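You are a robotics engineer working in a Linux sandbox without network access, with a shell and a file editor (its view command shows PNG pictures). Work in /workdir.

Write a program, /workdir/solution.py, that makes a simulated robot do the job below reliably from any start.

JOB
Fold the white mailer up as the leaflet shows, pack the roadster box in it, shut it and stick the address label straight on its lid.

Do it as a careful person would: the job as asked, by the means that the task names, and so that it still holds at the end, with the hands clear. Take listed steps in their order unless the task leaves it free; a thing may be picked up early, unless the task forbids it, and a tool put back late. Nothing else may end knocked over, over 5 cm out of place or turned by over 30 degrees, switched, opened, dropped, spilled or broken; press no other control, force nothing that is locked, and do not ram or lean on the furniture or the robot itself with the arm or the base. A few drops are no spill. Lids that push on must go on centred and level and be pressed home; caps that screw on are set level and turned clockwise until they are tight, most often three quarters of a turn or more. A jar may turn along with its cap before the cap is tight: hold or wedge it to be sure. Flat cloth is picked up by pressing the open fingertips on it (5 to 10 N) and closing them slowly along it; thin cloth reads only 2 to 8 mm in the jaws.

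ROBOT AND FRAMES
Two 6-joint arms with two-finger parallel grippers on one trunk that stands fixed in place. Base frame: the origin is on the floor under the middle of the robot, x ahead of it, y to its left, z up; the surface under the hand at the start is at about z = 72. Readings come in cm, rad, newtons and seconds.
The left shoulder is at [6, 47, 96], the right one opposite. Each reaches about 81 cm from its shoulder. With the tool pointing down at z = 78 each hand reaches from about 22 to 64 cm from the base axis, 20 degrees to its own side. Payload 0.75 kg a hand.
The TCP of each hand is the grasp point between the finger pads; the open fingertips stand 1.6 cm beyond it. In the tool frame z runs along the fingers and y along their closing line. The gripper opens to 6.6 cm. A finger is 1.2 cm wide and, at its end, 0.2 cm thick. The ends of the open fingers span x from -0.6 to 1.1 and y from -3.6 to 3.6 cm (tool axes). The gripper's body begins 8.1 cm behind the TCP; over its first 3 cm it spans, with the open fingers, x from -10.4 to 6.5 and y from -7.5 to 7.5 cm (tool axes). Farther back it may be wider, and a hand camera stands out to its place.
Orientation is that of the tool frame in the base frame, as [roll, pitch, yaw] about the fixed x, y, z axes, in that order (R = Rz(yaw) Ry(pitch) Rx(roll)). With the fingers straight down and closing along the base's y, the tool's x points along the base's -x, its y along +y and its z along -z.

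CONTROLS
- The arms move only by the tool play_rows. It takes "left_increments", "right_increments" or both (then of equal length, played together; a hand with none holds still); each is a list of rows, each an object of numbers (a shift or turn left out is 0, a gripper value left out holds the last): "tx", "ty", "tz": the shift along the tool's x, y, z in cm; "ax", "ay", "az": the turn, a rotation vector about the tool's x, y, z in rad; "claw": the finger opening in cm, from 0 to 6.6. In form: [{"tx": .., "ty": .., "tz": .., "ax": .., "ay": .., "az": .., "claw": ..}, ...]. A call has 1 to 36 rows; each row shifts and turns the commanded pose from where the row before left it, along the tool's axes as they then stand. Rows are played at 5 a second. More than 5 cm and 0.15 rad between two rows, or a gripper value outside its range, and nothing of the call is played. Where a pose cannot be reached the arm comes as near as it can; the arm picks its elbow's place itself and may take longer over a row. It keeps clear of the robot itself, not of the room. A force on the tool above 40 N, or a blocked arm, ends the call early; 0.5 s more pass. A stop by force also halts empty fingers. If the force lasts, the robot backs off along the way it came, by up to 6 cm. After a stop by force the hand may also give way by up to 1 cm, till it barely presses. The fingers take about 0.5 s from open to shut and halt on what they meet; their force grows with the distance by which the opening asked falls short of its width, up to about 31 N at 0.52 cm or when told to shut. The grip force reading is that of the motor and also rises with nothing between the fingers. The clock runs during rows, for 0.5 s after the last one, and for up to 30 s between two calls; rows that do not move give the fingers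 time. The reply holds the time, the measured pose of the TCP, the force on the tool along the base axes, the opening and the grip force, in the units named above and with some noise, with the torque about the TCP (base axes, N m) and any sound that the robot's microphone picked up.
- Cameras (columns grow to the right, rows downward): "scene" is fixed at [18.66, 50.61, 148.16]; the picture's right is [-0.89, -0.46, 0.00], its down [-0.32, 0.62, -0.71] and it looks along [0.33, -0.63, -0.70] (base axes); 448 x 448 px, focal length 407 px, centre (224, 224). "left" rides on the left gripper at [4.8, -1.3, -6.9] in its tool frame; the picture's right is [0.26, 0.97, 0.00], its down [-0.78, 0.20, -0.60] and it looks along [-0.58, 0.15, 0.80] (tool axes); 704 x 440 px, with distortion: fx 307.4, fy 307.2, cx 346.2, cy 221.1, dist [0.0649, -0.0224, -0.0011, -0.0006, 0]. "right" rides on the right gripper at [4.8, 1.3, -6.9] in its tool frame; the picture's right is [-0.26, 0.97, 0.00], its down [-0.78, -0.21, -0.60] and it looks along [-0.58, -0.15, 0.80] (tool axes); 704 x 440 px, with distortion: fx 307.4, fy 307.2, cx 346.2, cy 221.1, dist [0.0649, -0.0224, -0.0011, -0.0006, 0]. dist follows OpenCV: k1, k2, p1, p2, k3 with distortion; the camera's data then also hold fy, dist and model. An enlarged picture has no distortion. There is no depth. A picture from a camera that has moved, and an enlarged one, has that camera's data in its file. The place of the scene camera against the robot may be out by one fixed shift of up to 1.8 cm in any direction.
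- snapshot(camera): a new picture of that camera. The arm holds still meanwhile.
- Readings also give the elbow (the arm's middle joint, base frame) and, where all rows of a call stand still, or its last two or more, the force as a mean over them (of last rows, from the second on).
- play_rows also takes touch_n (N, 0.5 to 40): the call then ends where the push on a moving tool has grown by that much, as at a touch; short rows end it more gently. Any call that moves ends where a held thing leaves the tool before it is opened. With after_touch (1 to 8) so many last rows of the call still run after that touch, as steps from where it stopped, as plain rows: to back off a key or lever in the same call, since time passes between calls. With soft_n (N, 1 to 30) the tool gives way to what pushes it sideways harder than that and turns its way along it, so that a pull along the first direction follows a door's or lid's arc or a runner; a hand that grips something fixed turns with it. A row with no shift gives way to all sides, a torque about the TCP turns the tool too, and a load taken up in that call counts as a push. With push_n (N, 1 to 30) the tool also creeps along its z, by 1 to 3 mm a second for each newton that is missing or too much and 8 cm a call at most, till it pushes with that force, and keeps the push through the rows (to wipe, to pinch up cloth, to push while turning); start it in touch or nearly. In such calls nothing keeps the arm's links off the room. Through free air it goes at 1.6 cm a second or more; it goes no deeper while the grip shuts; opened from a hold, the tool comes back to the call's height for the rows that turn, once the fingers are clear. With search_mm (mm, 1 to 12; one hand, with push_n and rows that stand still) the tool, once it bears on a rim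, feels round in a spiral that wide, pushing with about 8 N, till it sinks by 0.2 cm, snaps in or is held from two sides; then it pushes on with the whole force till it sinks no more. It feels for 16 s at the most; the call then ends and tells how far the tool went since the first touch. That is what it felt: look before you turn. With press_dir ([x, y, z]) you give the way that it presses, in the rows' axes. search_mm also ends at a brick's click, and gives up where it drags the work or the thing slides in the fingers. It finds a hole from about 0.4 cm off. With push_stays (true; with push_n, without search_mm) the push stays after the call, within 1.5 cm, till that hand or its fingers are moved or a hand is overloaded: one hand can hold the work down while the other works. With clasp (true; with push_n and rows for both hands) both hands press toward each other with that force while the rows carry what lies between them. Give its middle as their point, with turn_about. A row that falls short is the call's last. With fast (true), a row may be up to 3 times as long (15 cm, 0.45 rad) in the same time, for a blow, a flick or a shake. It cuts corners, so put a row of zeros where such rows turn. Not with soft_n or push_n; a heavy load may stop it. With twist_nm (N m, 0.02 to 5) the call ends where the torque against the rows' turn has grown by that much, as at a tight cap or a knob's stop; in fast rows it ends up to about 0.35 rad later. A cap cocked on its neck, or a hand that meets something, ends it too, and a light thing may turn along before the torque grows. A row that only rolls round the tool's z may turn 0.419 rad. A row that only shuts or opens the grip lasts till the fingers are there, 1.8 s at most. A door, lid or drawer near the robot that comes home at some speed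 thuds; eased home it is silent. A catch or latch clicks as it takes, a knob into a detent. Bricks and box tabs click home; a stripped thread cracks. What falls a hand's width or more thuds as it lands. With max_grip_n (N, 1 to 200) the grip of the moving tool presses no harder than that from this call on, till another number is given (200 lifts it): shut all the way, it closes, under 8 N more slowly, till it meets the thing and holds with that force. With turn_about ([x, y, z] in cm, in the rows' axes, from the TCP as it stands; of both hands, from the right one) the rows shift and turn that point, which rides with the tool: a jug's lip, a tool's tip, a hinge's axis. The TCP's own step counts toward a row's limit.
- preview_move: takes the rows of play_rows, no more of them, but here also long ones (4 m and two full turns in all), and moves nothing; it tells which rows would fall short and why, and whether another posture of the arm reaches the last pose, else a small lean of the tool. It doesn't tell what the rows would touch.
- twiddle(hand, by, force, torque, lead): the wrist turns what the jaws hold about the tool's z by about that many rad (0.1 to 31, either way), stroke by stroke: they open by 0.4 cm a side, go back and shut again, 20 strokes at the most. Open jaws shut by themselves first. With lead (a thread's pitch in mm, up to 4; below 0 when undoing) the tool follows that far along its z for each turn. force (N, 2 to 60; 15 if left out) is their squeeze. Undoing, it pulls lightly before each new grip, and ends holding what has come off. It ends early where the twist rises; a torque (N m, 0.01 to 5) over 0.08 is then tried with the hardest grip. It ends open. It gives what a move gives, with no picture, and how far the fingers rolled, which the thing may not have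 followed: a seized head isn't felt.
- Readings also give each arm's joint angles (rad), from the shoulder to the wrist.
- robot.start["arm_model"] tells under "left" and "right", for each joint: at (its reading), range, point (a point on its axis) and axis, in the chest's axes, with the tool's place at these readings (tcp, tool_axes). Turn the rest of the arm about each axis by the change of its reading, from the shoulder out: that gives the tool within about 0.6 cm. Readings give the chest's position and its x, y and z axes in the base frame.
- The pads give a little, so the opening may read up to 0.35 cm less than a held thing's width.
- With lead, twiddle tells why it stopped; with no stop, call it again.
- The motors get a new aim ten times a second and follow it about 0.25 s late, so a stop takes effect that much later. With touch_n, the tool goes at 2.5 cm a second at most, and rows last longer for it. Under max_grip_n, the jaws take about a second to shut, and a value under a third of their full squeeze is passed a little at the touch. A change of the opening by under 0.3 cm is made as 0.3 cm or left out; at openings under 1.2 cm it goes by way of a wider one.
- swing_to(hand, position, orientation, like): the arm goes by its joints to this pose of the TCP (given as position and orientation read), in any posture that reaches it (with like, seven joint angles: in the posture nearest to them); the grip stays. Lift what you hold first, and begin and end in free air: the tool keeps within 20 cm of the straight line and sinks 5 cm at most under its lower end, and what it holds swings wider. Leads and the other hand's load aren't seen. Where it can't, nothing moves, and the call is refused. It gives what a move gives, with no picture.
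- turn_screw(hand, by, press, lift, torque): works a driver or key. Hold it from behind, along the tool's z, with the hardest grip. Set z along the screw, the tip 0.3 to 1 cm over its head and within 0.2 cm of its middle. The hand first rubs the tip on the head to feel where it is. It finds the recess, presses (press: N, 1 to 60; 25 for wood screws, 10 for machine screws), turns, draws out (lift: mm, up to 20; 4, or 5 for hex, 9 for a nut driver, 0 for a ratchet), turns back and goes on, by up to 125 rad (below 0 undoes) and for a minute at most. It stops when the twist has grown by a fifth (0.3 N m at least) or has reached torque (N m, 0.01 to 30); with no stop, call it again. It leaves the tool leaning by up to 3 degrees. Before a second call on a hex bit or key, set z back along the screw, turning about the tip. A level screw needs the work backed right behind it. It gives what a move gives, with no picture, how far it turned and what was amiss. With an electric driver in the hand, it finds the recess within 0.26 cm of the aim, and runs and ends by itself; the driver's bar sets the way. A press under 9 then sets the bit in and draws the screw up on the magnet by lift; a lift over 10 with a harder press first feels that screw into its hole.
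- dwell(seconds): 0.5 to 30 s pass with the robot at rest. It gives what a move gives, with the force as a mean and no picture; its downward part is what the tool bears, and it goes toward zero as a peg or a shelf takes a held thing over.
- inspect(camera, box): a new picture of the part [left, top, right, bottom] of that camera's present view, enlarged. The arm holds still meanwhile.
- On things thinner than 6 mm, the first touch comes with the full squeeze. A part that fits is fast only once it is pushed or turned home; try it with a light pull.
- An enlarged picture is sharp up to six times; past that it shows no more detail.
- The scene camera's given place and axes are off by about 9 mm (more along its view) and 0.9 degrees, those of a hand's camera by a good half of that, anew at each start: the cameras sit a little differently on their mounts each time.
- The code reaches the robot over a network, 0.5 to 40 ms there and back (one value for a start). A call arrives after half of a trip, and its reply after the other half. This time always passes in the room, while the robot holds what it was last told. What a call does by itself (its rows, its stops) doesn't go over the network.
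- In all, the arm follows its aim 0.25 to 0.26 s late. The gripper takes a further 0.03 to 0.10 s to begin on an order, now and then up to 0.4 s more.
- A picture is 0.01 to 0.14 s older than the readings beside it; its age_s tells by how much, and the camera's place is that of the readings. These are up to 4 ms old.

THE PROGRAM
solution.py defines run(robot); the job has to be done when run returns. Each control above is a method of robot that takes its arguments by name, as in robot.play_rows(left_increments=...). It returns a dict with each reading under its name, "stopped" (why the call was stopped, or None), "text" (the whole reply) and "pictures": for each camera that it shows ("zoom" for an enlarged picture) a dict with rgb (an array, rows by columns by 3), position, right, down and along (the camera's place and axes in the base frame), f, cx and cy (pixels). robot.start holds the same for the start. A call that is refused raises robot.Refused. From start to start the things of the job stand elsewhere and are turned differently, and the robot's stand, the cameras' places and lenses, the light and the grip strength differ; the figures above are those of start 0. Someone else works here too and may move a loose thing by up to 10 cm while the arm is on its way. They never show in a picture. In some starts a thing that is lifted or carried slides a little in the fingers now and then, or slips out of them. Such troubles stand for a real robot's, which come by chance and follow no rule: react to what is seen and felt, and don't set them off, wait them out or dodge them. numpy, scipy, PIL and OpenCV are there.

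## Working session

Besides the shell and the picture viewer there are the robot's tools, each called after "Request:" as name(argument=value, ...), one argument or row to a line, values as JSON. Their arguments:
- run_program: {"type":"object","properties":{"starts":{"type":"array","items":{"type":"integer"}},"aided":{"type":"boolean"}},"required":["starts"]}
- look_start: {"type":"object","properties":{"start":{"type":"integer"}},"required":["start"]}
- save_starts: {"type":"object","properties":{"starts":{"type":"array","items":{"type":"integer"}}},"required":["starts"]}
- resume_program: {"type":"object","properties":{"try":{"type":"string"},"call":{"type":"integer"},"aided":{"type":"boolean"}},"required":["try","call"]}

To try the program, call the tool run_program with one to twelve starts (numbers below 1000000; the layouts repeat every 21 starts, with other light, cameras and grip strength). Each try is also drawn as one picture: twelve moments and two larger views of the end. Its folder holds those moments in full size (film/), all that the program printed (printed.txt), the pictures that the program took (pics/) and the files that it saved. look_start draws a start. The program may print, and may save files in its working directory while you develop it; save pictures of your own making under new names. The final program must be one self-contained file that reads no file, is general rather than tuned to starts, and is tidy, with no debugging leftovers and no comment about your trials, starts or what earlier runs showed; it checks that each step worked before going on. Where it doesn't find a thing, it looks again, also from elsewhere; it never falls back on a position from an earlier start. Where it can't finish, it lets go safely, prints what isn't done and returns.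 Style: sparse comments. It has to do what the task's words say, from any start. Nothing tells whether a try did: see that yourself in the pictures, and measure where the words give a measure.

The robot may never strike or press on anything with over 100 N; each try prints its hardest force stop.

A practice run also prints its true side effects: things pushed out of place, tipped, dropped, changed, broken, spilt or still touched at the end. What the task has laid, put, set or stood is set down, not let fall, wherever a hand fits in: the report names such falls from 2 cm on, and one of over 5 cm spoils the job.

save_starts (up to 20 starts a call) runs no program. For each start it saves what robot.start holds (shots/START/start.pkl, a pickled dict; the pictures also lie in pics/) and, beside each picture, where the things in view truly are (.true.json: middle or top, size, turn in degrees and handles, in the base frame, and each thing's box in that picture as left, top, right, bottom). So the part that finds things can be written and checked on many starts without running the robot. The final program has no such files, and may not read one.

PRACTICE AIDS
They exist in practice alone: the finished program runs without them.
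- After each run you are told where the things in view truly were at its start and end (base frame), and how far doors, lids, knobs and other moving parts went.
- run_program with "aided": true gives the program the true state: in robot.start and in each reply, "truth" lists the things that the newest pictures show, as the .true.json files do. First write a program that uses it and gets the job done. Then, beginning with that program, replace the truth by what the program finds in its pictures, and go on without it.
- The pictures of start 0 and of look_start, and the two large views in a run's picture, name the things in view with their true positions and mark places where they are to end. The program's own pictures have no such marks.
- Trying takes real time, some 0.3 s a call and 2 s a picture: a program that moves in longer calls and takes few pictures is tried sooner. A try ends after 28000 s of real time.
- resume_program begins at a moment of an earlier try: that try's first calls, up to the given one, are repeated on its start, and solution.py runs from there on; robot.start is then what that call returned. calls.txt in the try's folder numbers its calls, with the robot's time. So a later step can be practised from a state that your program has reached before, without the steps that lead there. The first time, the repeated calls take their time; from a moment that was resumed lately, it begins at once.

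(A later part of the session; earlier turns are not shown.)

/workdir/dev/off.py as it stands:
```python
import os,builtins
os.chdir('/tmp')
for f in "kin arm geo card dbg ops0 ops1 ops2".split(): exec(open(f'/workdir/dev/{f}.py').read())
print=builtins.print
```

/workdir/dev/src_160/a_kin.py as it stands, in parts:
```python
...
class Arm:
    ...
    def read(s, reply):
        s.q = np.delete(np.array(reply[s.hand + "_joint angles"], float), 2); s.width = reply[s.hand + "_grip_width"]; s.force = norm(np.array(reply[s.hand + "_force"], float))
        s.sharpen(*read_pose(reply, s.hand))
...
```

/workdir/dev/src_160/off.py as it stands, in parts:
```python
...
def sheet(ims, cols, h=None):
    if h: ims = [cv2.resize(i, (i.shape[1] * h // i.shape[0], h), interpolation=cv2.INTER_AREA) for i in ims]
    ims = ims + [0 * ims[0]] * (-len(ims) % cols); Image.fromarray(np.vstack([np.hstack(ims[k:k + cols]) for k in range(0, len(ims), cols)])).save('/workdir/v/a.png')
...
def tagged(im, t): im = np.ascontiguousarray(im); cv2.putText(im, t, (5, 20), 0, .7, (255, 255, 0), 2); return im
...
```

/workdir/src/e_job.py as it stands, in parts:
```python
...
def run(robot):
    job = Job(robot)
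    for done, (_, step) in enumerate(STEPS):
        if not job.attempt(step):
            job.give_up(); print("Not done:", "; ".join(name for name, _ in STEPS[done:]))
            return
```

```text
truly, at the end (base frame, cm): white mailer inside top [39.3, -1.5, 72.3], turned -91.0 degrees; address label middle [39.1, -3.7, 76.9], turned -91.0 degrees; label feeder middle [43.9, -34.1, 75.7], turned -83.0 degrees; white mailer right wall top middle [38.7, -10.0, 77.0], turned to 87.0 degrees (shut 90.0, open 0.0); white mailer left wall top middle [39.0, 7.0, 77.0], turned to 82.8 degrees (shut 90.0, open 0.0); white mailer right outer wall middle [38.7, -10.4, 74.6], turned to 89.4 degrees (shut 90.0, open 0.0); white mailer right inner wall middle [38.7, -9.7, 74.6], turned to 92.1 degrees (shut 90.0, open 0.0); white mailer right lid wing middle [38.7, -9.2, 75.0], turned to 91.2 degrees (shut 90.0, open 0.0); white mailer left outer wall middle [39.1, 7.3, 74.6], turned to 89.4 degrees (shut 90.0, open 0.0); white mailer left inner wall middle [39.0, 6.6, 74.7], turned to 96.3 degrees (shut 90.0, open 0.0); white mailer left lid wing middle [39.0, 6.1, 75.0], turned to 91.1 degrees (shut 90.0, open 0.0); white mailer front wall middle [33.6, -1.4, 74.5], turned to 89.3 degrees (shut 90.0, open 0.0); white mailer tuck flap middle [33.9, -1.4, 74.4], turned to 88.0 degrees (shut 90.0, open 0.0); white mailer lid middle [38.9, -1.5, 76.7], turned to 91.4 degrees (shut 90.0, open 0.0); blue t-shirt middle [51.3, -67.1, 75.2], its own corners (two of the hem, then the upper outer ends) [[43.4, -67.5, 72.1], [50.6, -66.7, 72.1], [56.2, -76.9, 72.1], [45.8, -59.4, 72.1]], the middle of its top edge [59.7, -69.3, 72.5], 21% lying open
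truly, parts that move: white mailer left front ear turns from 90 (shut) to 0 (open) degrees: -0 at the start, -30.9 to 130.4 on the way, 89.4 at the end; white mailer left wall top turns from 90 (shut) to 0 (open) degrees: 0 at the start, 0 to 98.5 on the way, 82.8 at the end; white mailer left inner wall turns from 90 (shut) to 0 (open) degrees: 0 at the start, 0 to 110.5 on the way, 96.3 at the end; white mailer left outer wall turns from 90 (shut) to 0 (open) degrees: -0 at the start, -0.1 to 90.6 on the way, 89.4 at the end; white mailer right outer wall turns from 90 (shut) to 0 (open) degrees: -0 at the start, -0.1 to 90.5 on the way, 89.4 at the end; white mailer right wall top turns from 90 (shut) to 0 (open) degrees: 0 at the start, 0 to 99.2 on the way, 87 at the end; white mailer right front ear turns from 90 (shut) to 0 (open) degrees: -0 at the start, -39.3 to 137.8 on the way, 89.4 at the end; white mailer right inner wall turns from 90 (shut) to 0 (open) degrees: 0 at the start, 0 to 109.8 on the way, 92.1 at the end

start 72: the program ran to its end; ended at 1122 s after 757 calls; force stops 0; side effects: roadster box was let fall 3 cm into its place; picture: runs/162_start72/film.png
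truly, at the start (base frame, cm): white mailer middle [33.4, -8.1, 72.1], turned -98.0 degrees; roadster box middle [52.2, 10.1, 73.7], turned -60.0 degrees; white mailer inside top [33.8, -8.2, 72.3], turned -98.0 degrees; address label middle [44.6, -39.5, 79.5], turned -57.0 degrees; white mailer left outer wall middle [34.9, 3.0, 72.1], turned to -0.0 degrees (shut 90.0, open 0.0); white mailer left wall top middle [35.3, 5.7, 72.1], turned to 0.0 degrees (shut 90.0, open 0.0); white mailer left inner wall middle [35.7, 8.4, 72.1], turned to 0.0 degrees (shut 90.0, open 0.0); white mailer left back ear middle [42.3, 1.5, 72.1], turned to 0.0 degrees (shut 90.0, open 0.0); white mailer left front ear middle [27.4, 3.6, 72.1], turned to -0.0 degrees (shut 90.0, open 0.0); white mailer back wall middle [41.0, -9.2, 72.1], turned to -0.0 degrees (shut 90.0, open 0.0); white mailer front wall middle [25.9, -7.1, 72.1], turned to 0.0 degrees (shut 90.0, open 0.0); label feeder middle [48.2, -37.1, 75.7], turned -57.0 degrees; white mailer left lid wing middle [49.8, -0.9, 72.1], turned to 0.0 degrees (shut 90.0, open 0.0); white mailer lid middle [48.4, -10.2, 72.1], turned to -0.0 degrees (shut 90.0, open 0.0); white mailer right back ear middle [39.4, -19.8, 72.1], turned to 0.0 degrees (shut 90.0, open 0.0); white mailer right inner wall middle [31.1, -24.6, 72.1], turned to 0.0 degrees (shut 90.0, open 0.0)
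truly, at the end (base frame, cm): white mailer middle [40.0, -0.7, 72.1], turned -92.0 degrees; white mailer inside top [40.4, -0.7, 72.3], turned -92.0 degrees; address label middle [40.3, -3.0, 76.9], turned -92.0 degrees; label feeder middle [48.2, -37.1, 75.7], turned -57.0 degrees; white mailer right wall top middle [39.7, -9.2, 77.0], turned to 88.1 degrees (shut 90.0, open 0.0); white mailer left wall top middle [40.3, 7.9, 77.0], turned to 81.9 degrees (shut 90.0, open 0.0); white mailer right outer wall middle [39.6, -9.5, 74.6], turned to 89.4 degrees (shut 90.0, open 0.0); white mailer left outer wall middle [40.3, 8.2, 74.6], turned to 89.5 degrees (shut 90.0, open 0.0); white mailer right inner wall middle [39.7, -8.8, 74.6], turned to 91.0 degrees (shut 90.0, open 0.0); white mailer right lid wing middle [39.7, -8.3, 75.0], turned to 90.5 degrees (shut 90.0, open 0.0); white mailer left inner wall middle [40.3, 7.5, 74.7], turned to 97.2 degrees (shut 90.0, open 0.0); white mailer left lid wing middle [40.3, 7.1, 75.0], turned to 88.9 degrees (shut 90.0, open 0.0); white mailer front wall middle [34.7, -0.5, 74.5], turned to 89.4 degrees (shut 90.0, open 0.0); white mailer tuck flap middle [35.0, -0.5, 74.4], turned to 88.0 degrees (shut 90.0, open 0.0)
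truly, parts that move: white mailer left outer wall turns from 90 (shut) to 0 (open) degrees: -0 at the start, -0 to 90.5 on the way, 89.5 at the end; white mailer left wall top turns from 90 (shut) to 0 (open) degrees: 0 at the start, 0 to 99 on the way, 81.9 at the end; white mailer left inner wall turns from 90 (shut) to 0 (open) degrees: 0 at the start, 0 to 109.1 on the way, 97.2 at the end; white mailer left back ear turns from 90 (shut) to 0 (open) degrees: 0 at the start, -6.5 to 138 on the way, 89.5 at the end; white mailer left front ear turns from 90 (shut) to 0 (open) degrees: -0 at the start, -30.5 to 136.5 on the way, 89.4 at the end; white mailer back wall turns from 90 (shut) to 0 (open) degrees: -0 at the start, -0 to 131 on the way, 91.1 at the end; white mailer front wall turns from 90 (shut) to 0 (open) degrees: 0 at the start, 0 to 149 on the way, 89.4 at the end; white mailer left lid wing turns from 90 (shut) to 0 (open) degrees: 0 at the start, -0.7 to 164.8 on the way, 88.9 at the end
Trying again: the left hand did not get there

start 74: the program ran to its end; ended at 1079 s after 731 calls; force stops 0; side effects: none; picture: runs/162_start74/film.png
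truly, at the start (base frame, cm): white mailer middle [26.9, -10.2, 72.1], turned -89.0 degrees; roadster box middle [52.7, 8.4, 73.7], turned 157.0 degrees; white mailer inside top [27.3, -10.2, 72.3], turned -89.0 degrees; address label middle [46.2, -38.1, 79.5], turned -91.0 degrees; label feeder middle [50.5, -38.2, 75.7], turned -91.0 degrees; white mailer right inner wall middle [27.3, -26.8, 72.1], turned to 0.0 degrees (shut 90.0, open 0.0); white mailer right back ear middle [34.7, -20.8, 72.1], turned to 0.0 degrees (shut 90.0, open 0.0); white mailer right lid wing middle [42.4, -19.3, 72.1], turned to 0.0 degrees (shut 90.0, open 0.0); white mailer back wall middle [34.6, -10.0, 72.1], turned to -0.0 degrees (shut 90.0, open 0.0); white mailer lid middle [42.1, -9.9, 72.1], turned to -0.0 degrees (shut 90.0, open 0.0); white mailer front wall middle [19.3, -10.3, 72.1], turned to 0.0 degrees (shut 90.0, open 0.0); white mailer tuck flap middle [49.2, -9.8, 72.1], turned to 0.0 degrees (shut 90.0, open 0.0); white mailer left lid wing middle [42.0, -0.5, 72.1], turned to 0.0 degrees (shut 90.0, open 0.0)
truly, at the end (base frame, cm): white mailer middle [40.0, -1.1, 72.1], turned -91.0 degrees; white mailer inside top [40.4, -1.1, 72.3], turned -91.0 degrees; address label middle [40.2, -3.2, 76.9], turned -91.0 degrees; label feeder middle [50.5, -38.2, 75.7], turned -91.0 degrees; white mailer right wall top middle [39.8, -9.6, 76.9], turned to 93.1 degrees (shut 90.0, open 0.0); white mailer left wall top middle [40.2, 7.4, 77.0], turned to 82.4 degrees (shut 90.0, open 0.0); white mailer right outer wall middle [39.8, -9.9, 74.6], turned to 89.4 degrees (shut 90.0, open 0.0); white mailer right inner wall middle [39.8, -9.2, 74.6], turned to 86.0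 degrees (shut 90.0, open 0.0); white mailer right lid wing middle [39.8, -8.8, 75.0], turned to 88.6 degrees (shut 90.0, open 0.0); white mailer left outer wall middle [40.2, 7.8, 74.6], turned to 89.5 degrees (shut 90.0, open 0.0); white mailer left inner wall middle [40.2, 7.1, 74.7], turned to 96.7 degrees (shut 90.0, open 0.0); white mailer left lid wing middle [40.2, 6.6, 75.0], turned to 90.0 degrees (shut 90.0, open 0.0); white mailer front wall middle [34.7, -1.0, 74.5], turned to 89.3 degrees (shut 90.0, open 0.0); white mailer tuck flap middle [35.0, -1.0, 74.4], turned to 88.0 degrees (shut 90.0, open 0.0); white mailer lid middle [40.1, -1.1, 76.7], turned to 91.4 degrees (shut 90.0, open 0.0)
truly, parts that move: white mailer right inner wall turns from 90 (shut) to 0 (open) degrees: 0 at the start, 0 to 101.4 on the way, 86 at the end; white mailer right back ear turns from 90 (shut) to 0 (open) degrees: 0 at the start, -1 to 141.7 on the way, 89.5 at the end; white mailer right lid wing turns from 90 (shut) to 0 (open) degrees: 0 at the start, 0 to 166 on the way, 88.6 at the end; white mailer back wall turns from 90 (shut) to 0 (open) degrees: -0 at the start, -0 to 134.9 on the way, 91.2 at the end; white mailer lid turns from 90 (shut) to 0 (open) degrees: -0 at the start, -19.4 to 91.5 on the way, 91.4 at the end; white mailer front wall turns from 90 (shut) to 0 (open) degrees: 0 at the start, 0 to 149.2 on the way, 89.3 at the end; white mailer tuck flap turns from 90 (shut) to 0 (open) degrees: 0 at the start, 0 to 126.7 on the way, 88 at the end; white mailer left lid wing turns from 90 (shut) to 0 (open) degrees: 0 at the start, -0.4 to 169.4 on the way, 90 at the end

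start 76: the program ran to its end; ended at 1184 s after 789 calls; force stops 0; side effects: none; picture: runs/162_start76/film.png
truly, at the start (base frame, cm): white mailer middle [31.1, -15.9, 72.1], turned -109.0 degrees; roadster box middle [44.9, 9.9, 73.7], turned -139.0 degrees; white mailer inside top [31.4, -16.0, 72.3], turned -109.0 degrees; address label middle [44.1, -47.3, 79.5], turned -79.0 degrees; white mailer left wall top middle [35.6, -2.6, 72.1], turned to 0.0 degrees (shut 90.0, open 0.0); white mailer left inner wall middle [36.5, -0.1, 72.1], turned to 0.0 degrees (shut 90.0, open 0.0); white mailer left outer wall middle [34.7, -5.2, 72.1], turned to -0.0 degrees (shut 90.0, open 0.0); white mailer left front ear middle [27.5, -3.2, 72.1], turned to -0.0 degrees (shut 90.0, open 0.0); white mailer left back ear middle [41.7, -8.1, 72.1], turned to 0.0 degrees (shut 90.0, open 0.0); white mailer front wall middle [23.9, -13.4, 72.1], turned to 0.0 degrees (shut 90.0, open 0.0); white mailer left lid wing middle [48.6, -11.9, 72.1], turned to 0.0 degrees (shut 90.0, open 0.0); white mailer back wall middle [38.3, -18.4, 72.1], turned to -0.0 degrees (shut 90.0, open 0.0); white mailer lid middle [45.4, -20.8, 72.1], turned to -0.0 degrees (shut 90.0, open 0.0); white mailer right back ear middle [34.7, -28.5, 72.1], turned to 0.0 degrees (shut 90.0, open 0.0); label feeder middle [48.4, -46.5, 75.7], turned -79.0 degrees; white mailer right inner wall middle [25.6, -31.6, 72.1], turned to 0.0 degrees (shut 90.0, open 0.0)
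truly, at the end (base frame, cm): white mailer middle [40.0, -1.2, 72.1], turned -92.0 degrees; white mailer inside top [40.4, -1.2, 72.3], turned -92.0 degrees; address label middle [40.3, -3.7, 76.9], turned -93.0 degrees; label feeder middle [48.4, -46.5, 75.7], turned -79.0 degrees; white mailer right wall top middle [39.8, -9.7, 77.0], turned to 88.6 degrees (shut 90.0, open 0.0); white mailer left wall top middle [40.3, 7.3, 77.0], turned to 80.8 degrees (shut 90.0, open 0.0); white mailer right outer wall middle [39.8, -10.1, 74.6], turned to 89.4 degrees (shut 90.0, open 0.0); white mailer right inner wall middle [39.8, -9.4, 74.6], turned to 90.5 degrees (shut 90.0, open 0.0); white mailer right lid wing middle [39.8, -8.9, 75.0], turned to 89.0 degrees (shut 90.0, open 0.0); white mailer left outer wall middle [40.3, 7.6, 74.6], turned to 89.5 degrees (shut 90.0, open 0.0); white mailer left inner wall middle [40.3, 6.9, 74.7], turned to 98.2 degrees (shut 90.0, open 0.0); white mailer left lid wing middle [40.3, 6.5, 75.0], turned to 89.8 degrees (shut 90.0, open 0.0); white mailer front wall middle [34.8, -1.0, 74.5], turned to 89.4 degrees (shut 90.0, open 0.0); white mailer tuck flap middle [35.1, -1.1, 74.4], turned to 88.0 degrees (shut 90.0, open 0.0); white mailer lid middle [40.1, -1.2, 76.7], turned to 91.5 degrees (shut 90.0, open 0.0)
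truly, parts that move: white mailer left wall top turns from 90 (shut) to 0 (open) degrees: 0 at the start, 0 to 99 on the way, 80.8 at the end; white mailer left inner wall turns from 90 (shut) to 0 (open) degrees: 0 at the start, 0 to 111.4 on the way, 98.2 at the end; white mailer left outer wall turns from 90 (shut) to 0 (open) degrees: -0 at the start, -0 to 90.6 on the way, 89.5 at the end; white mailer left front ear turns from 90 (shut) to 0 (open) degrees: -0 at the start, -33 to 137.9 on the way, 89.4 at the end; white mailer left back ear turns from 90 (shut) to 0 (open) degrees: 0 at the start, -5 to 138.8 on the way, 89.5 at the end; white mailer front wall turns from 90 (shut) to 0 (open) degrees: 0 at the start, 0 to 149.5 on the way, 89.4 at the end; white mailer left lid wing turns from 90 (shut) to 0 (open) degrees: 0 at the start, -0.3 to 166.4 on the way, 89.8 at the end; white mailer back wall turns from 90 (shut) to 0 (open) degrees: -0 at the start, -0 to 134.5 on the way, 91.1 at the end

start 78: the program ran to its end; ended at 950 s after 643 calls; force stops 0; side effects: none; picture: runs/162_start78/film.png
truly, at the start (base frame, cm): white mailer middle [41.5, -11.1, 72.1], turned -124.0 degrees; roadster box middle [55.5, 18.3, 73.7], turned 58.0 degrees; white mailer inside top [41.9, -11.3, 72.3], turned -124.0 degrees; address label middle [55.8, -44.5, 79.5], turned -83.0 degrees; white mailer left front ear middle [41.3, 2.0, 72.1], turned to -0.0 degrees (shut 90.0, open 0.0); white mailer front wall middle [35.2, -6.8, 72.1], turned to 0.0 degrees (shut 90.0, open 0.0); white mailer left outer wall middle [47.8, -1.8, 72.1], turned to -0.0 degrees (shut 90.0, open 0.0); white mailer left wall top middle [49.3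, 0.5, 72.1], turned to 0.0 degrees (shut 90.0, open 0.0); white mailer left inner wall middle [50.8, 2.7, 72.1], turned to 0.0 degrees (shut 90.0, open 0.0); white mailer right front ear middle [29.3, -15.8, 72.1], turned to -0.0 degrees (shut 90.0, open 0.0); white mailer left back ear middle [53.8, -6.4, 72.1], turned to 0.0 degrees (shut 90.0, open 0.0); white mailer right back ear middle [41.8, -24.2, 72.1], turned to 0.0 degrees (shut 90.0, open 0.0); white mailer right outer wall middle [35.2, -20.4, 72.1], turned to -0.0 degrees (shut 90.0, open 0.0); white mailer right wall top middle [33.7, -22.7, 72.1], turned to 0.0 degrees (shut 90.0, open 0.0); white mailer right lid wing middle [48.9, -27.4, 72.1], turned to 0.0 degrees (shut 90.0, open 0.0); white mailer right inner wall middle [32.2, -24.9, 72.1], turned to 0.0 degrees (shut 90.0, open 0.0)
truly, at the end (base frame, cm): white mailer middle [44.4, 0.7, 72.1], turned -87.0 degrees; roadster box middle [41.5, 0.8, 74.0], turned 93.0 degrees; white mailer inside top [44.8, 0.7, 72.3], turned -87.0 degrees; address label middle [55.8, -44.5, 79.5], turned -83.0 degrees; white mailer left wall top middle [44.0, 9.2, 77.0], turned to 81.8 degrees (shut 90.0, open 0.0); white mailer left lid wing middle [50.9, 10.4, 81.9], turned to -0.2 degrees (shut 90.0, open 0.0); white mailer left inner wall middle [44.0, 8.8, 74.7], turned to 97.2 degrees (shut 90.0, open 0.0); label feeder middle [60.1, -43.9, 75.7], turned -83.0 degrees; white mailer right front ear middle [41.9, -8.0, 74.4], turned to 89.4 degrees (shut 90.0, open 0.0); white mailer right wall top middle [44.9, -7.8, 77.0], turned to 82.9 degrees (shut 90.0, open 0.0); white mailer right outer wall middle [44.9, -8.1, 74.6], turned to 89.4 degrees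 (shut 90.0, open 0.0); white mailer right lid wing middle [51.8, -8.4, 81.9], turned to 0.5 degrees (shut 90.0, open 0.0); white mailer right inner wall middle [44.8, -7.4, 74.7], turned to 96.1 degrees (shut 90.0, open 0.0); white mailer right back ear middle [47.8, -7.7, 74.4], turned to 89.4 degrees (shut 90.0, open 0.0)
truly, parts that move: white mailer left front ear turns from 90 (shut) to 0 (open) degrees: -0 at the start, -33.6 to 138.2 on the way, 89.4 at the end; white mailer front wall turns from 90 (shut) to 0 (open) degrees: 0 at the start, 0 to 149.4 on the way, 90.3 at the end; white mailer left outer wall turns from 90 (shut) to 0 (open) degrees: -0 at the start, -0.1 to 90.5 on the way, 89.5 at the end; white mailer left wall top turns from 90 (shut) to 0 (open) degrees: 0 at the start, 0 to 98.3 on the way, 81.8 at the end; white mailer left inner wall turns from 90 (shut) to 0 (open) degrees: 0 at the start, 0 to 108.4 on the way, 97.2 at the end; white mailer right front ear turns from 90 (shut) to 0 (open) degrees: -0 at the start, -39.9 to 137.8 on the way, 89.4 at the end; white mailer left back ear turns from 90 (shut) to 0 (open) degrees: 0 at the start, -2.8 to 137.3 on the way, 89.4 at the end; white mailer right back ear turns from 90 (shut) to 0 (open) degrees: 0 at the start, -1.4 to 138.6 on the way, 89.4 at the end
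Trying again: the roadster box is not held
Not done: pack the box; fold the left wing; fold the right wing; shut the lid; move the parcel within reach; stick the label on; press the label down straight

start 80: the program ran to its end; ended at 1075 s after 730 calls; force stops 0; side effects: none; picture: runs/162_start80/film.png
truly, at the start (base frame, cm): white mailer middle [36.6, -10.0, 72.1], turned -119.0 degrees; roadster box middle [51.1, 19.2, 73.7], turned -19.0 degrees; white mailer inside top [37.0, -10.2, 72.3], turned -119.0 degrees; address label middle [46.9, -38.4, 79.5], turned -56.0 degrees; label feeder middle [50.4, -36.0, 75.7], turned -56.0 degrees; white mailer right lid wing middle [45.3, -25.7, 72.1], turned to 0.0 degrees (shut 90.0, open 0.0); white mailer right back ear middle [37.9, -23.0, 72.1], turned to 0.0 degrees (shut 90.0, open 0.0); white mailer left front ear middle [35.4, 3.1, 72.1], turned to -0.0 degrees (shut 90.0, open 0.0); white mailer front wall middle [30.0, -6.2, 72.1], turned to 0.0 degrees (shut 90.0, open 0.0); white mailer tuck flap middle [56.0, -21.0, 72.1], turned to 0.0 degrees (shut 90.0, open 0.0); white mailer left outer wall middle [42.2, -0.2, 72.1], turned to -0.0 degrees (shut 90.0, open 0.0); white mailer lid middle [49.8, -17.4, 72.1], turned to -0.0 degrees (shut 90.0, open 0.0); white mailer left wall top middle [43.5, 2.2, 72.1], turned to 0.0 degrees (shut 90.0, open 0.0); white mailer right inner wall middle [28.4, -24.5, 72.1], turned to 0.0 degrees (shut 90.0, open 0.0); white mailer right wall top middle [29.8, -22.2, 72.1], turned to 0.0 degrees (shut 90.0, open 0.0); white mailer left inner wall middle [44.8, 4.5, 72.1], turned to 0.0 degrees (shut 90.0, open 0.0)
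truly, at the end (base frame, cm): white mailer middle [41.0, -0.6, 72.1], turned -92.0 degrees; white mailer inside top [41.4, -0.6, 72.3], turned -92.0 degrees; address label middle [41.6, -2.8, 76.9], turned -93.0 degrees; label feeder middle [50.4, -36.0, 75.7], turned -56.0 degrees; white mailer right wall top middle [40.7, -9.1, 77.0], turned to 86.7 degrees (shut 90.0, open 0.0); white mailer left wall top middle [41.3, 8.0, 77.0], turned to 82.0 degrees (shut 90.0, open 0.0); white mailer right outer wall middle [40.7, -9.4, 74.6], turned to 89.4 degrees (shut 90.0, open 0.0); white mailer right inner wall middle [40.7, -8.7, 74.6], turned to 92.5 degrees (shut 90.0, open 0.0); white mailer right lid wing middle [40.8, -8.3, 75.0], turned to 88.6 degrees (shut 90.0, open 0.0); white mailer left outer wall middle [41.3, 8.3, 74.6], turned to 89.5 degrees (shut 90.0, open 0.0); white mailer left inner wall middle [41.3, 7.6, 74.7], turned to 97.1 degrees (shut 90.0, open 0.0); white mailer left lid wing middle [41.3, 7.1, 75.0], turned to 89.7 degrees (shut 90.0, open 0.0); white mailer front wall middle [35.7, -0.4, 74.5], turned to 89.3 degrees (shut 90.0, open 0.0); white mailer tuck flap middle [36.0, -0.4, 74.4], turned to 88.0 degrees (shut 90.0, open 0.0); white mailer lid middle [41.1, -0.6, 76.7], turned to 91.4 degrees (shut 90.0, open 0.0)
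truly, parts that move: white mailer right lid wing turns from 90 (shut) to 0 (open) degrees: 0 at the start, 0 to 163 on the way, 88.6 at the end; white mailer right back ear turns from 90 (shut) to 0 (open) degrees: 0 at the start, -0.9 to 141 on the way, 89.4 at the end; white mailer left front ear turns from 90 (shut) to 0 (open) degrees: -0 at the start, -33 to 140.2 on the way, 89.4 at the end; white mailer front wall turns from 90 (shut) to 0 (open) degrees: 0 at the start, 0 to 149.4 on the way, 89.3 at the end; white mailer tuck flap turns from 90 (shut) to 0 (open) degrees: 0 at the start, 0 to 124.9 on the way, 88 at the end; white mailer left outer wall turns from 90 (shut) to 0 (open) degrees: -0 at the start, -0 to 90.5 on the way, 89.5 at the end; white mailer lid turns from 90 (shut) to 0 (open) degrees: -0 at the start, -20.1 to 91.5 on the way, 91.4 at the end; white mailer left wall top turns from 90 (shut) to 0 (open) degrees: 0 at the start, 0 to 98.7 on the way, 82 at the end

start 82: the program ran to its end; ended at 1029 s after 700 calls; force stops 0; side effects: none; picture: runs/162_start82/film.png
truly, at the start (base frame, cm): white mailer middle [28.4, -5.6, 72.1], turned -103.0 degrees; roadster box middle [50.2, 19.4, 73.7], turned 73.0 degrees; white mailer inside top [28.8, -5.7, 72.3], turned -103.0 degrees; address label middle [43.2, -33.7, 79.5], turned -84.0 degrees; white mailer left wall top middle [31.5, 8.0, 72.1], turned to 0.0 degrees (shut 90.0, open 0.0); white mailer left inner wall middle [32.1, 10.6, 72.1], turned to 0.0 degrees (shut 90.0, open 0.0); white mailer left outer wall middle [30.9, 5.4, 72.1], turned to -0.0 degrees (shut 90.0, open 0.0); white mailer left back ear middle [38.1, 3.2, 72.1],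 turned to 0.0 degrees (shut 90.0, open 0.0); white mailer left front ear middle [23.4, 6.5, 72.1], turned to -0.0 degrees (shut 90.0, open 0.0); white mailer left lid wing middle [45.3, 0.2, 72.1], turned to 0.0 degrees (shut 90.0, open 0.0); white mailer back wall middle [35.8, -7.3, 72.1], turned to -0.0 degrees (shut 90.0, open 0.0); white mailer right back ear middle [33.3, -17.8, 72.1], turned to 0.0 degrees (shut 90.0, open 0.0); white mailer right lid wing middle [41.2, -18.2, 72.1], turned to 0.0 degrees (shut 90.0, open 0.0); label feeder middle [47.5, -33.3, 75.7], turned -84.0 degrees; white mailer right inner wall middle [24.7, -21.9, 72.1], turned to 0.0 degrees (shut 90.0, open 0.0); white mailer right wall top middle [25.3, -19.2, 72.1], turned to 0.0 degrees (shut 90.0, open 0.0)
truly, at the end (base frame, cm): white mailer inside top [41.3, -0.7, 72.3], turned -90.0 degrees; address label middle [41.4, -3.1, 76.9], turned -90.0 degrees; label feeder middle [47.5, -33.3, 75.7], turned -84.0 degrees; white mailer right wall top middle [40.9, -9.2, 77.0], turned to 86.4 degrees (shut 90.0, open 0.0); white mailer left wall top middle [40.8, 7.9, 77.0], turned to 83.8 degrees (shut 90.0, open 0.0); white mailer right outer wall middle [40.9, -9.5, 74.6], turned to 89.4 degrees (shut 90.0, open 0.0); white mailer right inner wall middle [40.9, -8.8, 74.6], turned to 92.7 degrees (shut 90.0, open 0.0); white mailer right lid wing middle [40.9, -8.4, 75.0], turned to 88.6 degrees (shut 90.0, open 0.0); white mailer left outer wall middle [40.8, 8.2, 74.6], turned to 89.4 degrees (shut 90.0, open 0.0); white mailer left inner wall middle [40.8, 7.5, 74.7], turned to 95.3 degrees (shut 90.0, open 0.0); white mailer left lid wing middle [40.8, 7.1, 75.0], turned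 to 88.7 degrees (shut 90.0, open 0.0); blue t-shirt middle [51.3, -62.0, 75.2], its own corners (two of the hem, then the upper outer ends) [[43.4, -62.5, 72.1], [50.6, -61.7, 72.1], [56.3, -71.9, 72.1], [45.9, -54.4, 72.1]], the middle of its top edge [59.7, -64.3, 72.5], 21% lying open; red price sign middle [24.0, -75.0, 73.7], turned -90.0 degrees; green size sign middle [32.0, -75.0, 73.7], turned -90.0 degrees; white mailer front wall middle [35.6, -0.7, 74.5], turned to 89.4 degrees (shut 90.0, open 0.0); white mailer tuck flap middle [35.9, -0.7, 74.4], turned to 88.0 degrees (shut 90.0, open 0.0)
truly, parts that move: white mailer left wall top turns from 90 (shut) to 0 (open) degrees: 0 at the start, 0 to 98.6 on the way, 83.8 at the end; white mailer left inner wall turns from 90 (shut) to 0 (open) degrees: 0 at the start, 0 to 100.9 on the way, 95.3 at the end; white mailer left outer wall turns from 90 (shut) to 0 (open) degrees: -0 at the start, -0 to 90.5 on the way, 89.4 at the end; white mailer left back ear turns from 90 (shut) to 0 (open) degrees: 0 at the start, -4.6 to 139 on the way, 89.5 at the end; white mailer left front ear turns from 90 (shut) to 0 (open) degrees: -0 at the start, -31.1 to 133.6 on the way, 89.4 at the end; white mailer left lid wing turns from 90 (shut) to 0 (open) degrees: 0 at the start, -0.3 to 164.5 on the way, 88.7 at the end; white mailer back wall turns from 90 (shut) to 0 (open) degrees: -0 at the start, -0 to 135.1 on the way, 91.2 at the end; white mailer right back ear turns from 90 (shut) to 0 (open) degrees: 0 at the start, -1.2 to 138.6 on the way, 89.4 at the end
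```

```bash
cd /workdir/runs; ls 162_start65/pics | tail -150 | grep png | tr '\n' ' '; echo; ls 162_start78/pics | grep png | tail -70 | tr '\n' ' '; echo; ls 162_start72/pics | grep png | tr '\n' ' '; cat 162_start72/printed.txt; cat 162_start65/pics/$(ls 162_start65/pics | grep json | tail -1)
```

```text
393_right.png 410_right.png 415_right.png 436_right.png 440_right.png 490_right.png 494_right.png 502_left.png 504_left.png 506_left.png 509_left.png 520_left.png 522_left.png 524_left.png 526_left.png 528_left.png 543_left.png 547_left.png 574_left.png 577_left.png 579_left.png 581_left.png 605_left.png 608_left.png 620_right.png 624_right.png 660_left.png 663_left.png 666_left.png 670_left.png 701_left.png 704_left.png 713_left.png 715_left.png 717_left.png 719_left.png 738_left.png 740_left.png 743_left.png 745_left.png 750_right.png 752_right.png 754_right.png 758_right.png 762_right.png 778_left.png 781_left.png 785_right.png 787_right.png 789_right.png 791_right.png 806_left.png 809_left.png 812_right.png 814_right.png 816_right.png 818_right.png 832_left.png 835_left.png 838_right.png 840_right.png 842_right.png 844_right.png 858_left.png 862_left.png 865_right.png 867_right.png 869_right.png 871_right.png 885_left.png 888_left.png 891_right.png 893_right.png 895_right.png 897_right.png 
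120_left.png 126_right.png 129_right.png 133_right.png 136_right.png 140_right.png 142_right.png 145_right.png 172_left.png 176_left.png 180_left.png 185_left.png 188_left.png 190_left.png 194_left.png 199_right.png 202_right.png 206_right.png 209_right.png 214_right.png 217_right.png 220_right.png 225_left.png 227_left.png 271_left.png 273_left.png 275_left.png 277_left.png 336_left.png 340_left.png 348_left.png 352_left.png 370_left.png 374_left.png 396_left.png 400_left.png 452_left.png 456_left.png 465_right.png 469_right.png 487_right.png 491_right.png 512_right.png 516_right.png 567_right.png 571_right.png 578_left.png 581_left.png 584_left.png 587_left.png 598_left.png 601_left.png 604_left.png 607_left.png 617_left.png 620_left.png 623_left.png 626_left.png 637_left.png 640_left.png 643_left.png 646_left.png 656_left.png 658_left.png 660_left.png 663_left.png 674_left.png 676_left.png 678_left.png 681_left.png 
000_left.png 000_right.png 000_scene.png 005_left.png 007_left.png 010_left.png 013_right.png 016_right.png 018_right.png 022_left.png 026_left.png 037_left.png 065_left.png 069_left.png 074_left.png 079_left.png 082_left.png 086_left.png 090_left.png 096_right.png 099_right.png 103_right.png 107_right.png 112_right.png 115_right.png 119_right.png 124_left.png 126_left.png 173_left.png 175_left.png 177_left.png 180_left.png 240_left.png 244_left.png 252_left.png 256_left.png 274_left.png 279_left.png 301_left.png 305_left.png 361_left.png 365_left.png 374_right.png 378_right.png 396_right.png 400_right.png 421_right.png 425_right.png 475_right.png 480_right.png 487_left.png 490_left.png 493_left.png 496_left.png 508_left.png 511_left.png 514_left.png 517_left.png 542_left.png 544_left.png 546_left.png 548_left.png 551_left.png 566_left.png 570_left.png 597_left.png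 601_left.png 604_left.png 607_left.png 621_right.png 625_right.png 660_left.png 663_left.png 666_left.png 669_left.png 700_left.png 703_left.png 711_left.png 714_left.png 716_left.png 718_left.png 737_left.png 739_left.png 742_left.png 744_left.png 748_right.png 750_right.png 752_right.png 757_right.png 761_right.png 763_left.png 765_left.png 784_left.png 786_left.png 789_left.png 792_left.png 814_left.png 816_left.png Trying again: the left hand did not get there
{"position": [31.44, -48.56, 111.96], "right": [0.2414, 0.9702, 0.0156], "down": [0.8459, -0.2183, 0.4866], "along": [0.4754, -0.1043, -0.8735], "f": 307.4, "cx": 346.2, "cy": 221.1, "fy": 307.2, "dist": [0.0649, -0.0224, -0.0011, -0.0006, 0], "model": "radial", "age_s": 0.029}
```

View /workdir/runs/162_start78/film.png

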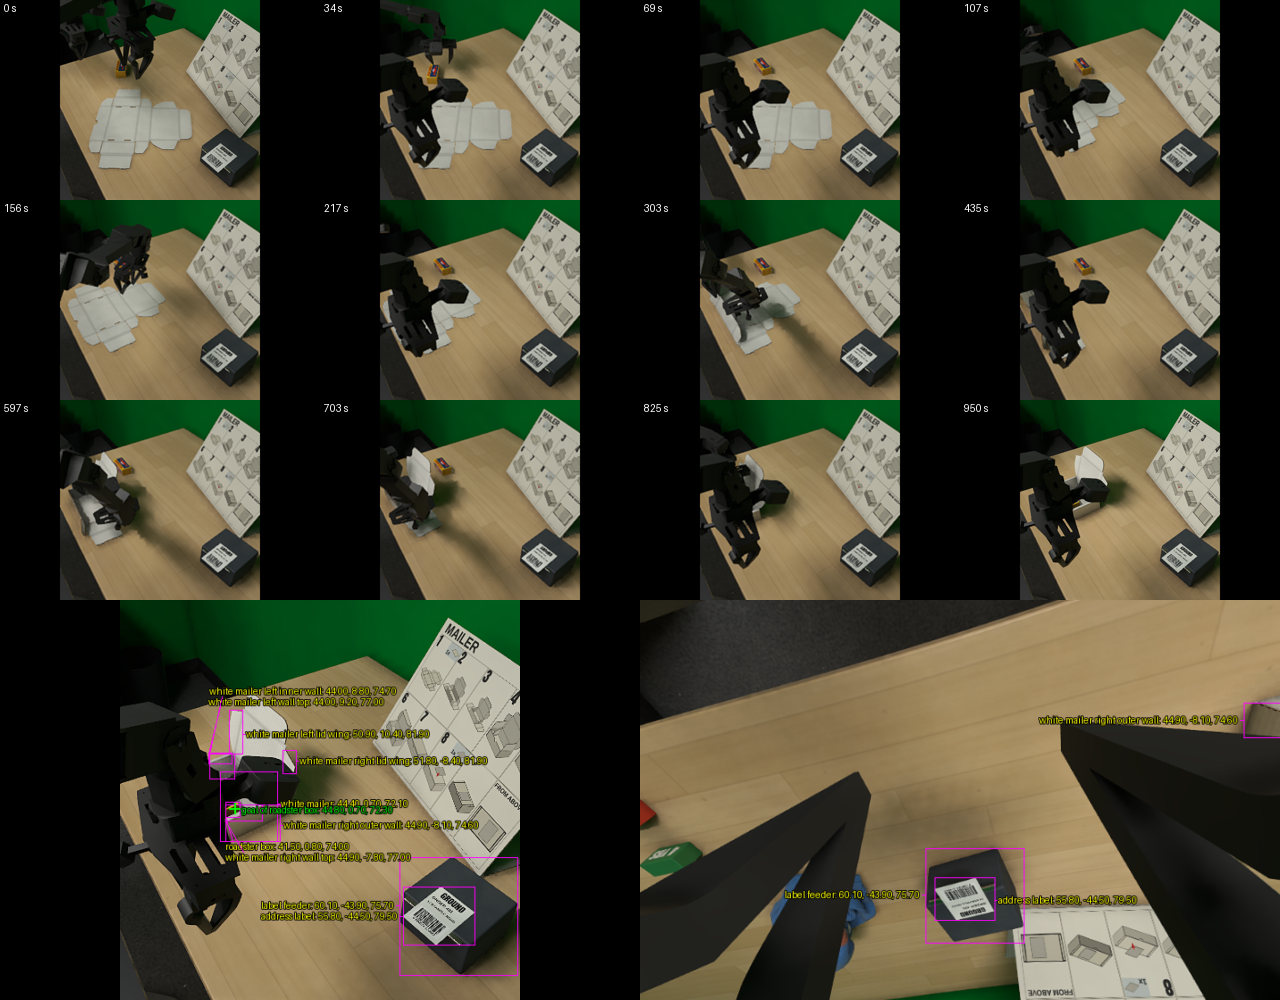

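```bash
cd /workdir/src; cat > pv.py <<'P'
exec(open('/workdir/src/off.py').read())
def pics(run, ns, cols=4, h=250):
    ims=[]
    for n in ns:
        f=glob.glob(f'/workdir/runs/{run}/pics/{n:03d}_*.png')[0]; ims.append(tagged(np.array(Image.open(f).convert('RGB')), f"{run[4:]} {n}"))
    sheet(ims,cols,h)
if __name__=='__main__': pics(sys.argv[1], [int(x) for x in sys.argv[2].split(',')], *map(int,sys.argv[3:]))
P
python3 pv.py 162_start78 578,581,584,587,598,601,604,607,617,620,623,626,637,640,643,646,656,658,660,663; cp ../v/a.png ../v/b.png; python3 pv.py 162_start72 487,490,493,496,508,511,514,517,542,544,546,548; cp ../v/a.png ../v/c.png;  python3 pv.py 162_start65 754,758,762,785 2 440; awk '$1>=540' ../runs/162_start78/calls.txt | awk '{printf "%s:%s:%s ", $1,$2,substr($4,1,2)}'
```

```text
540:829.5:pl 541:830.7:sw 542:831.7:sw 543:832.7:pl 544:832.7:sn 545:834.0:sw 546:835.0:sw 547:835.0:sn 548:837.6:sw 549:838.7:sw 550:838.8:sn 551:839.9:sw 552:841.0:sw 553:841.0:sn 554:843.1:pl 555:844.4:pl 556:847.1:pl 557:848.9:pl 558:849.8:pl 559:851.5:pl 560:852.7:sw 561:853.8:sw 562:854.7:pl 563:854.7:sn 564:856.0:sw 565:857.0:sw 566:857.0:sn 567:859.5:sw 568:860.6:sw 569:860.6:sn 570:861.8:sw 571:862.9:sw 572:863.0:sn 573:865.0:pl 574:866.3:pl 575:869.0:pl 576:870.7:pl 577:871.8:pl 578:873.5:pl 579:874.7:sw 580:875.7:sw 581:876.7:pl 582:876.7:sn 583:878.0:sw 584:879.0:sw 585:879.0:sn 586:881.5:sw 587:882.6:sw 588:882.6:sn 589:883.9:sw 590:885.0:sw 591:885.0:sn 592:887.1:pl 593:888.4:pl 594:890.9:pl 595:892.7:pl 596:894.0:pl 597:895.8:pl 598:897.0:sw 599:898.0:sw 600:898.9:pl 601:899.0:sn 602:900.7:sw 603:900.7:sn 604:903.8:sw 605:903.8:sn 606:905.2:sw 607:906.4:sw 608:906.4:sn 609:908.5:pl 610:909.8:pl 611:912.3:pl 612:914.1:pl 613:915.0:pl 614:916.7:pl 615:918.1:sw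 616:919.1:sw 617:920.1:pl 618:920.1:sn 619:921.8:sw 620:921.9:sn 621:925.2:sw 622:925.2:sn 623:926.6:sw 624:927.8:sw 625:927.8:sn 626:929.9:pl 627:931.3:pl 628:933.8:pl 629:935.5:pl 630:936.6:pl 631:938.4:pl 632:939.1:sw 633:940.2:pl 634:941.0:sw 635:942.5:pl 636:944.5:sw 637:945.4:sw 638:946.1:sw 639:947.0:pl 640:947.8:sw 641:948.6:sw 642:949.4:sw 643:950.2:sw 
```

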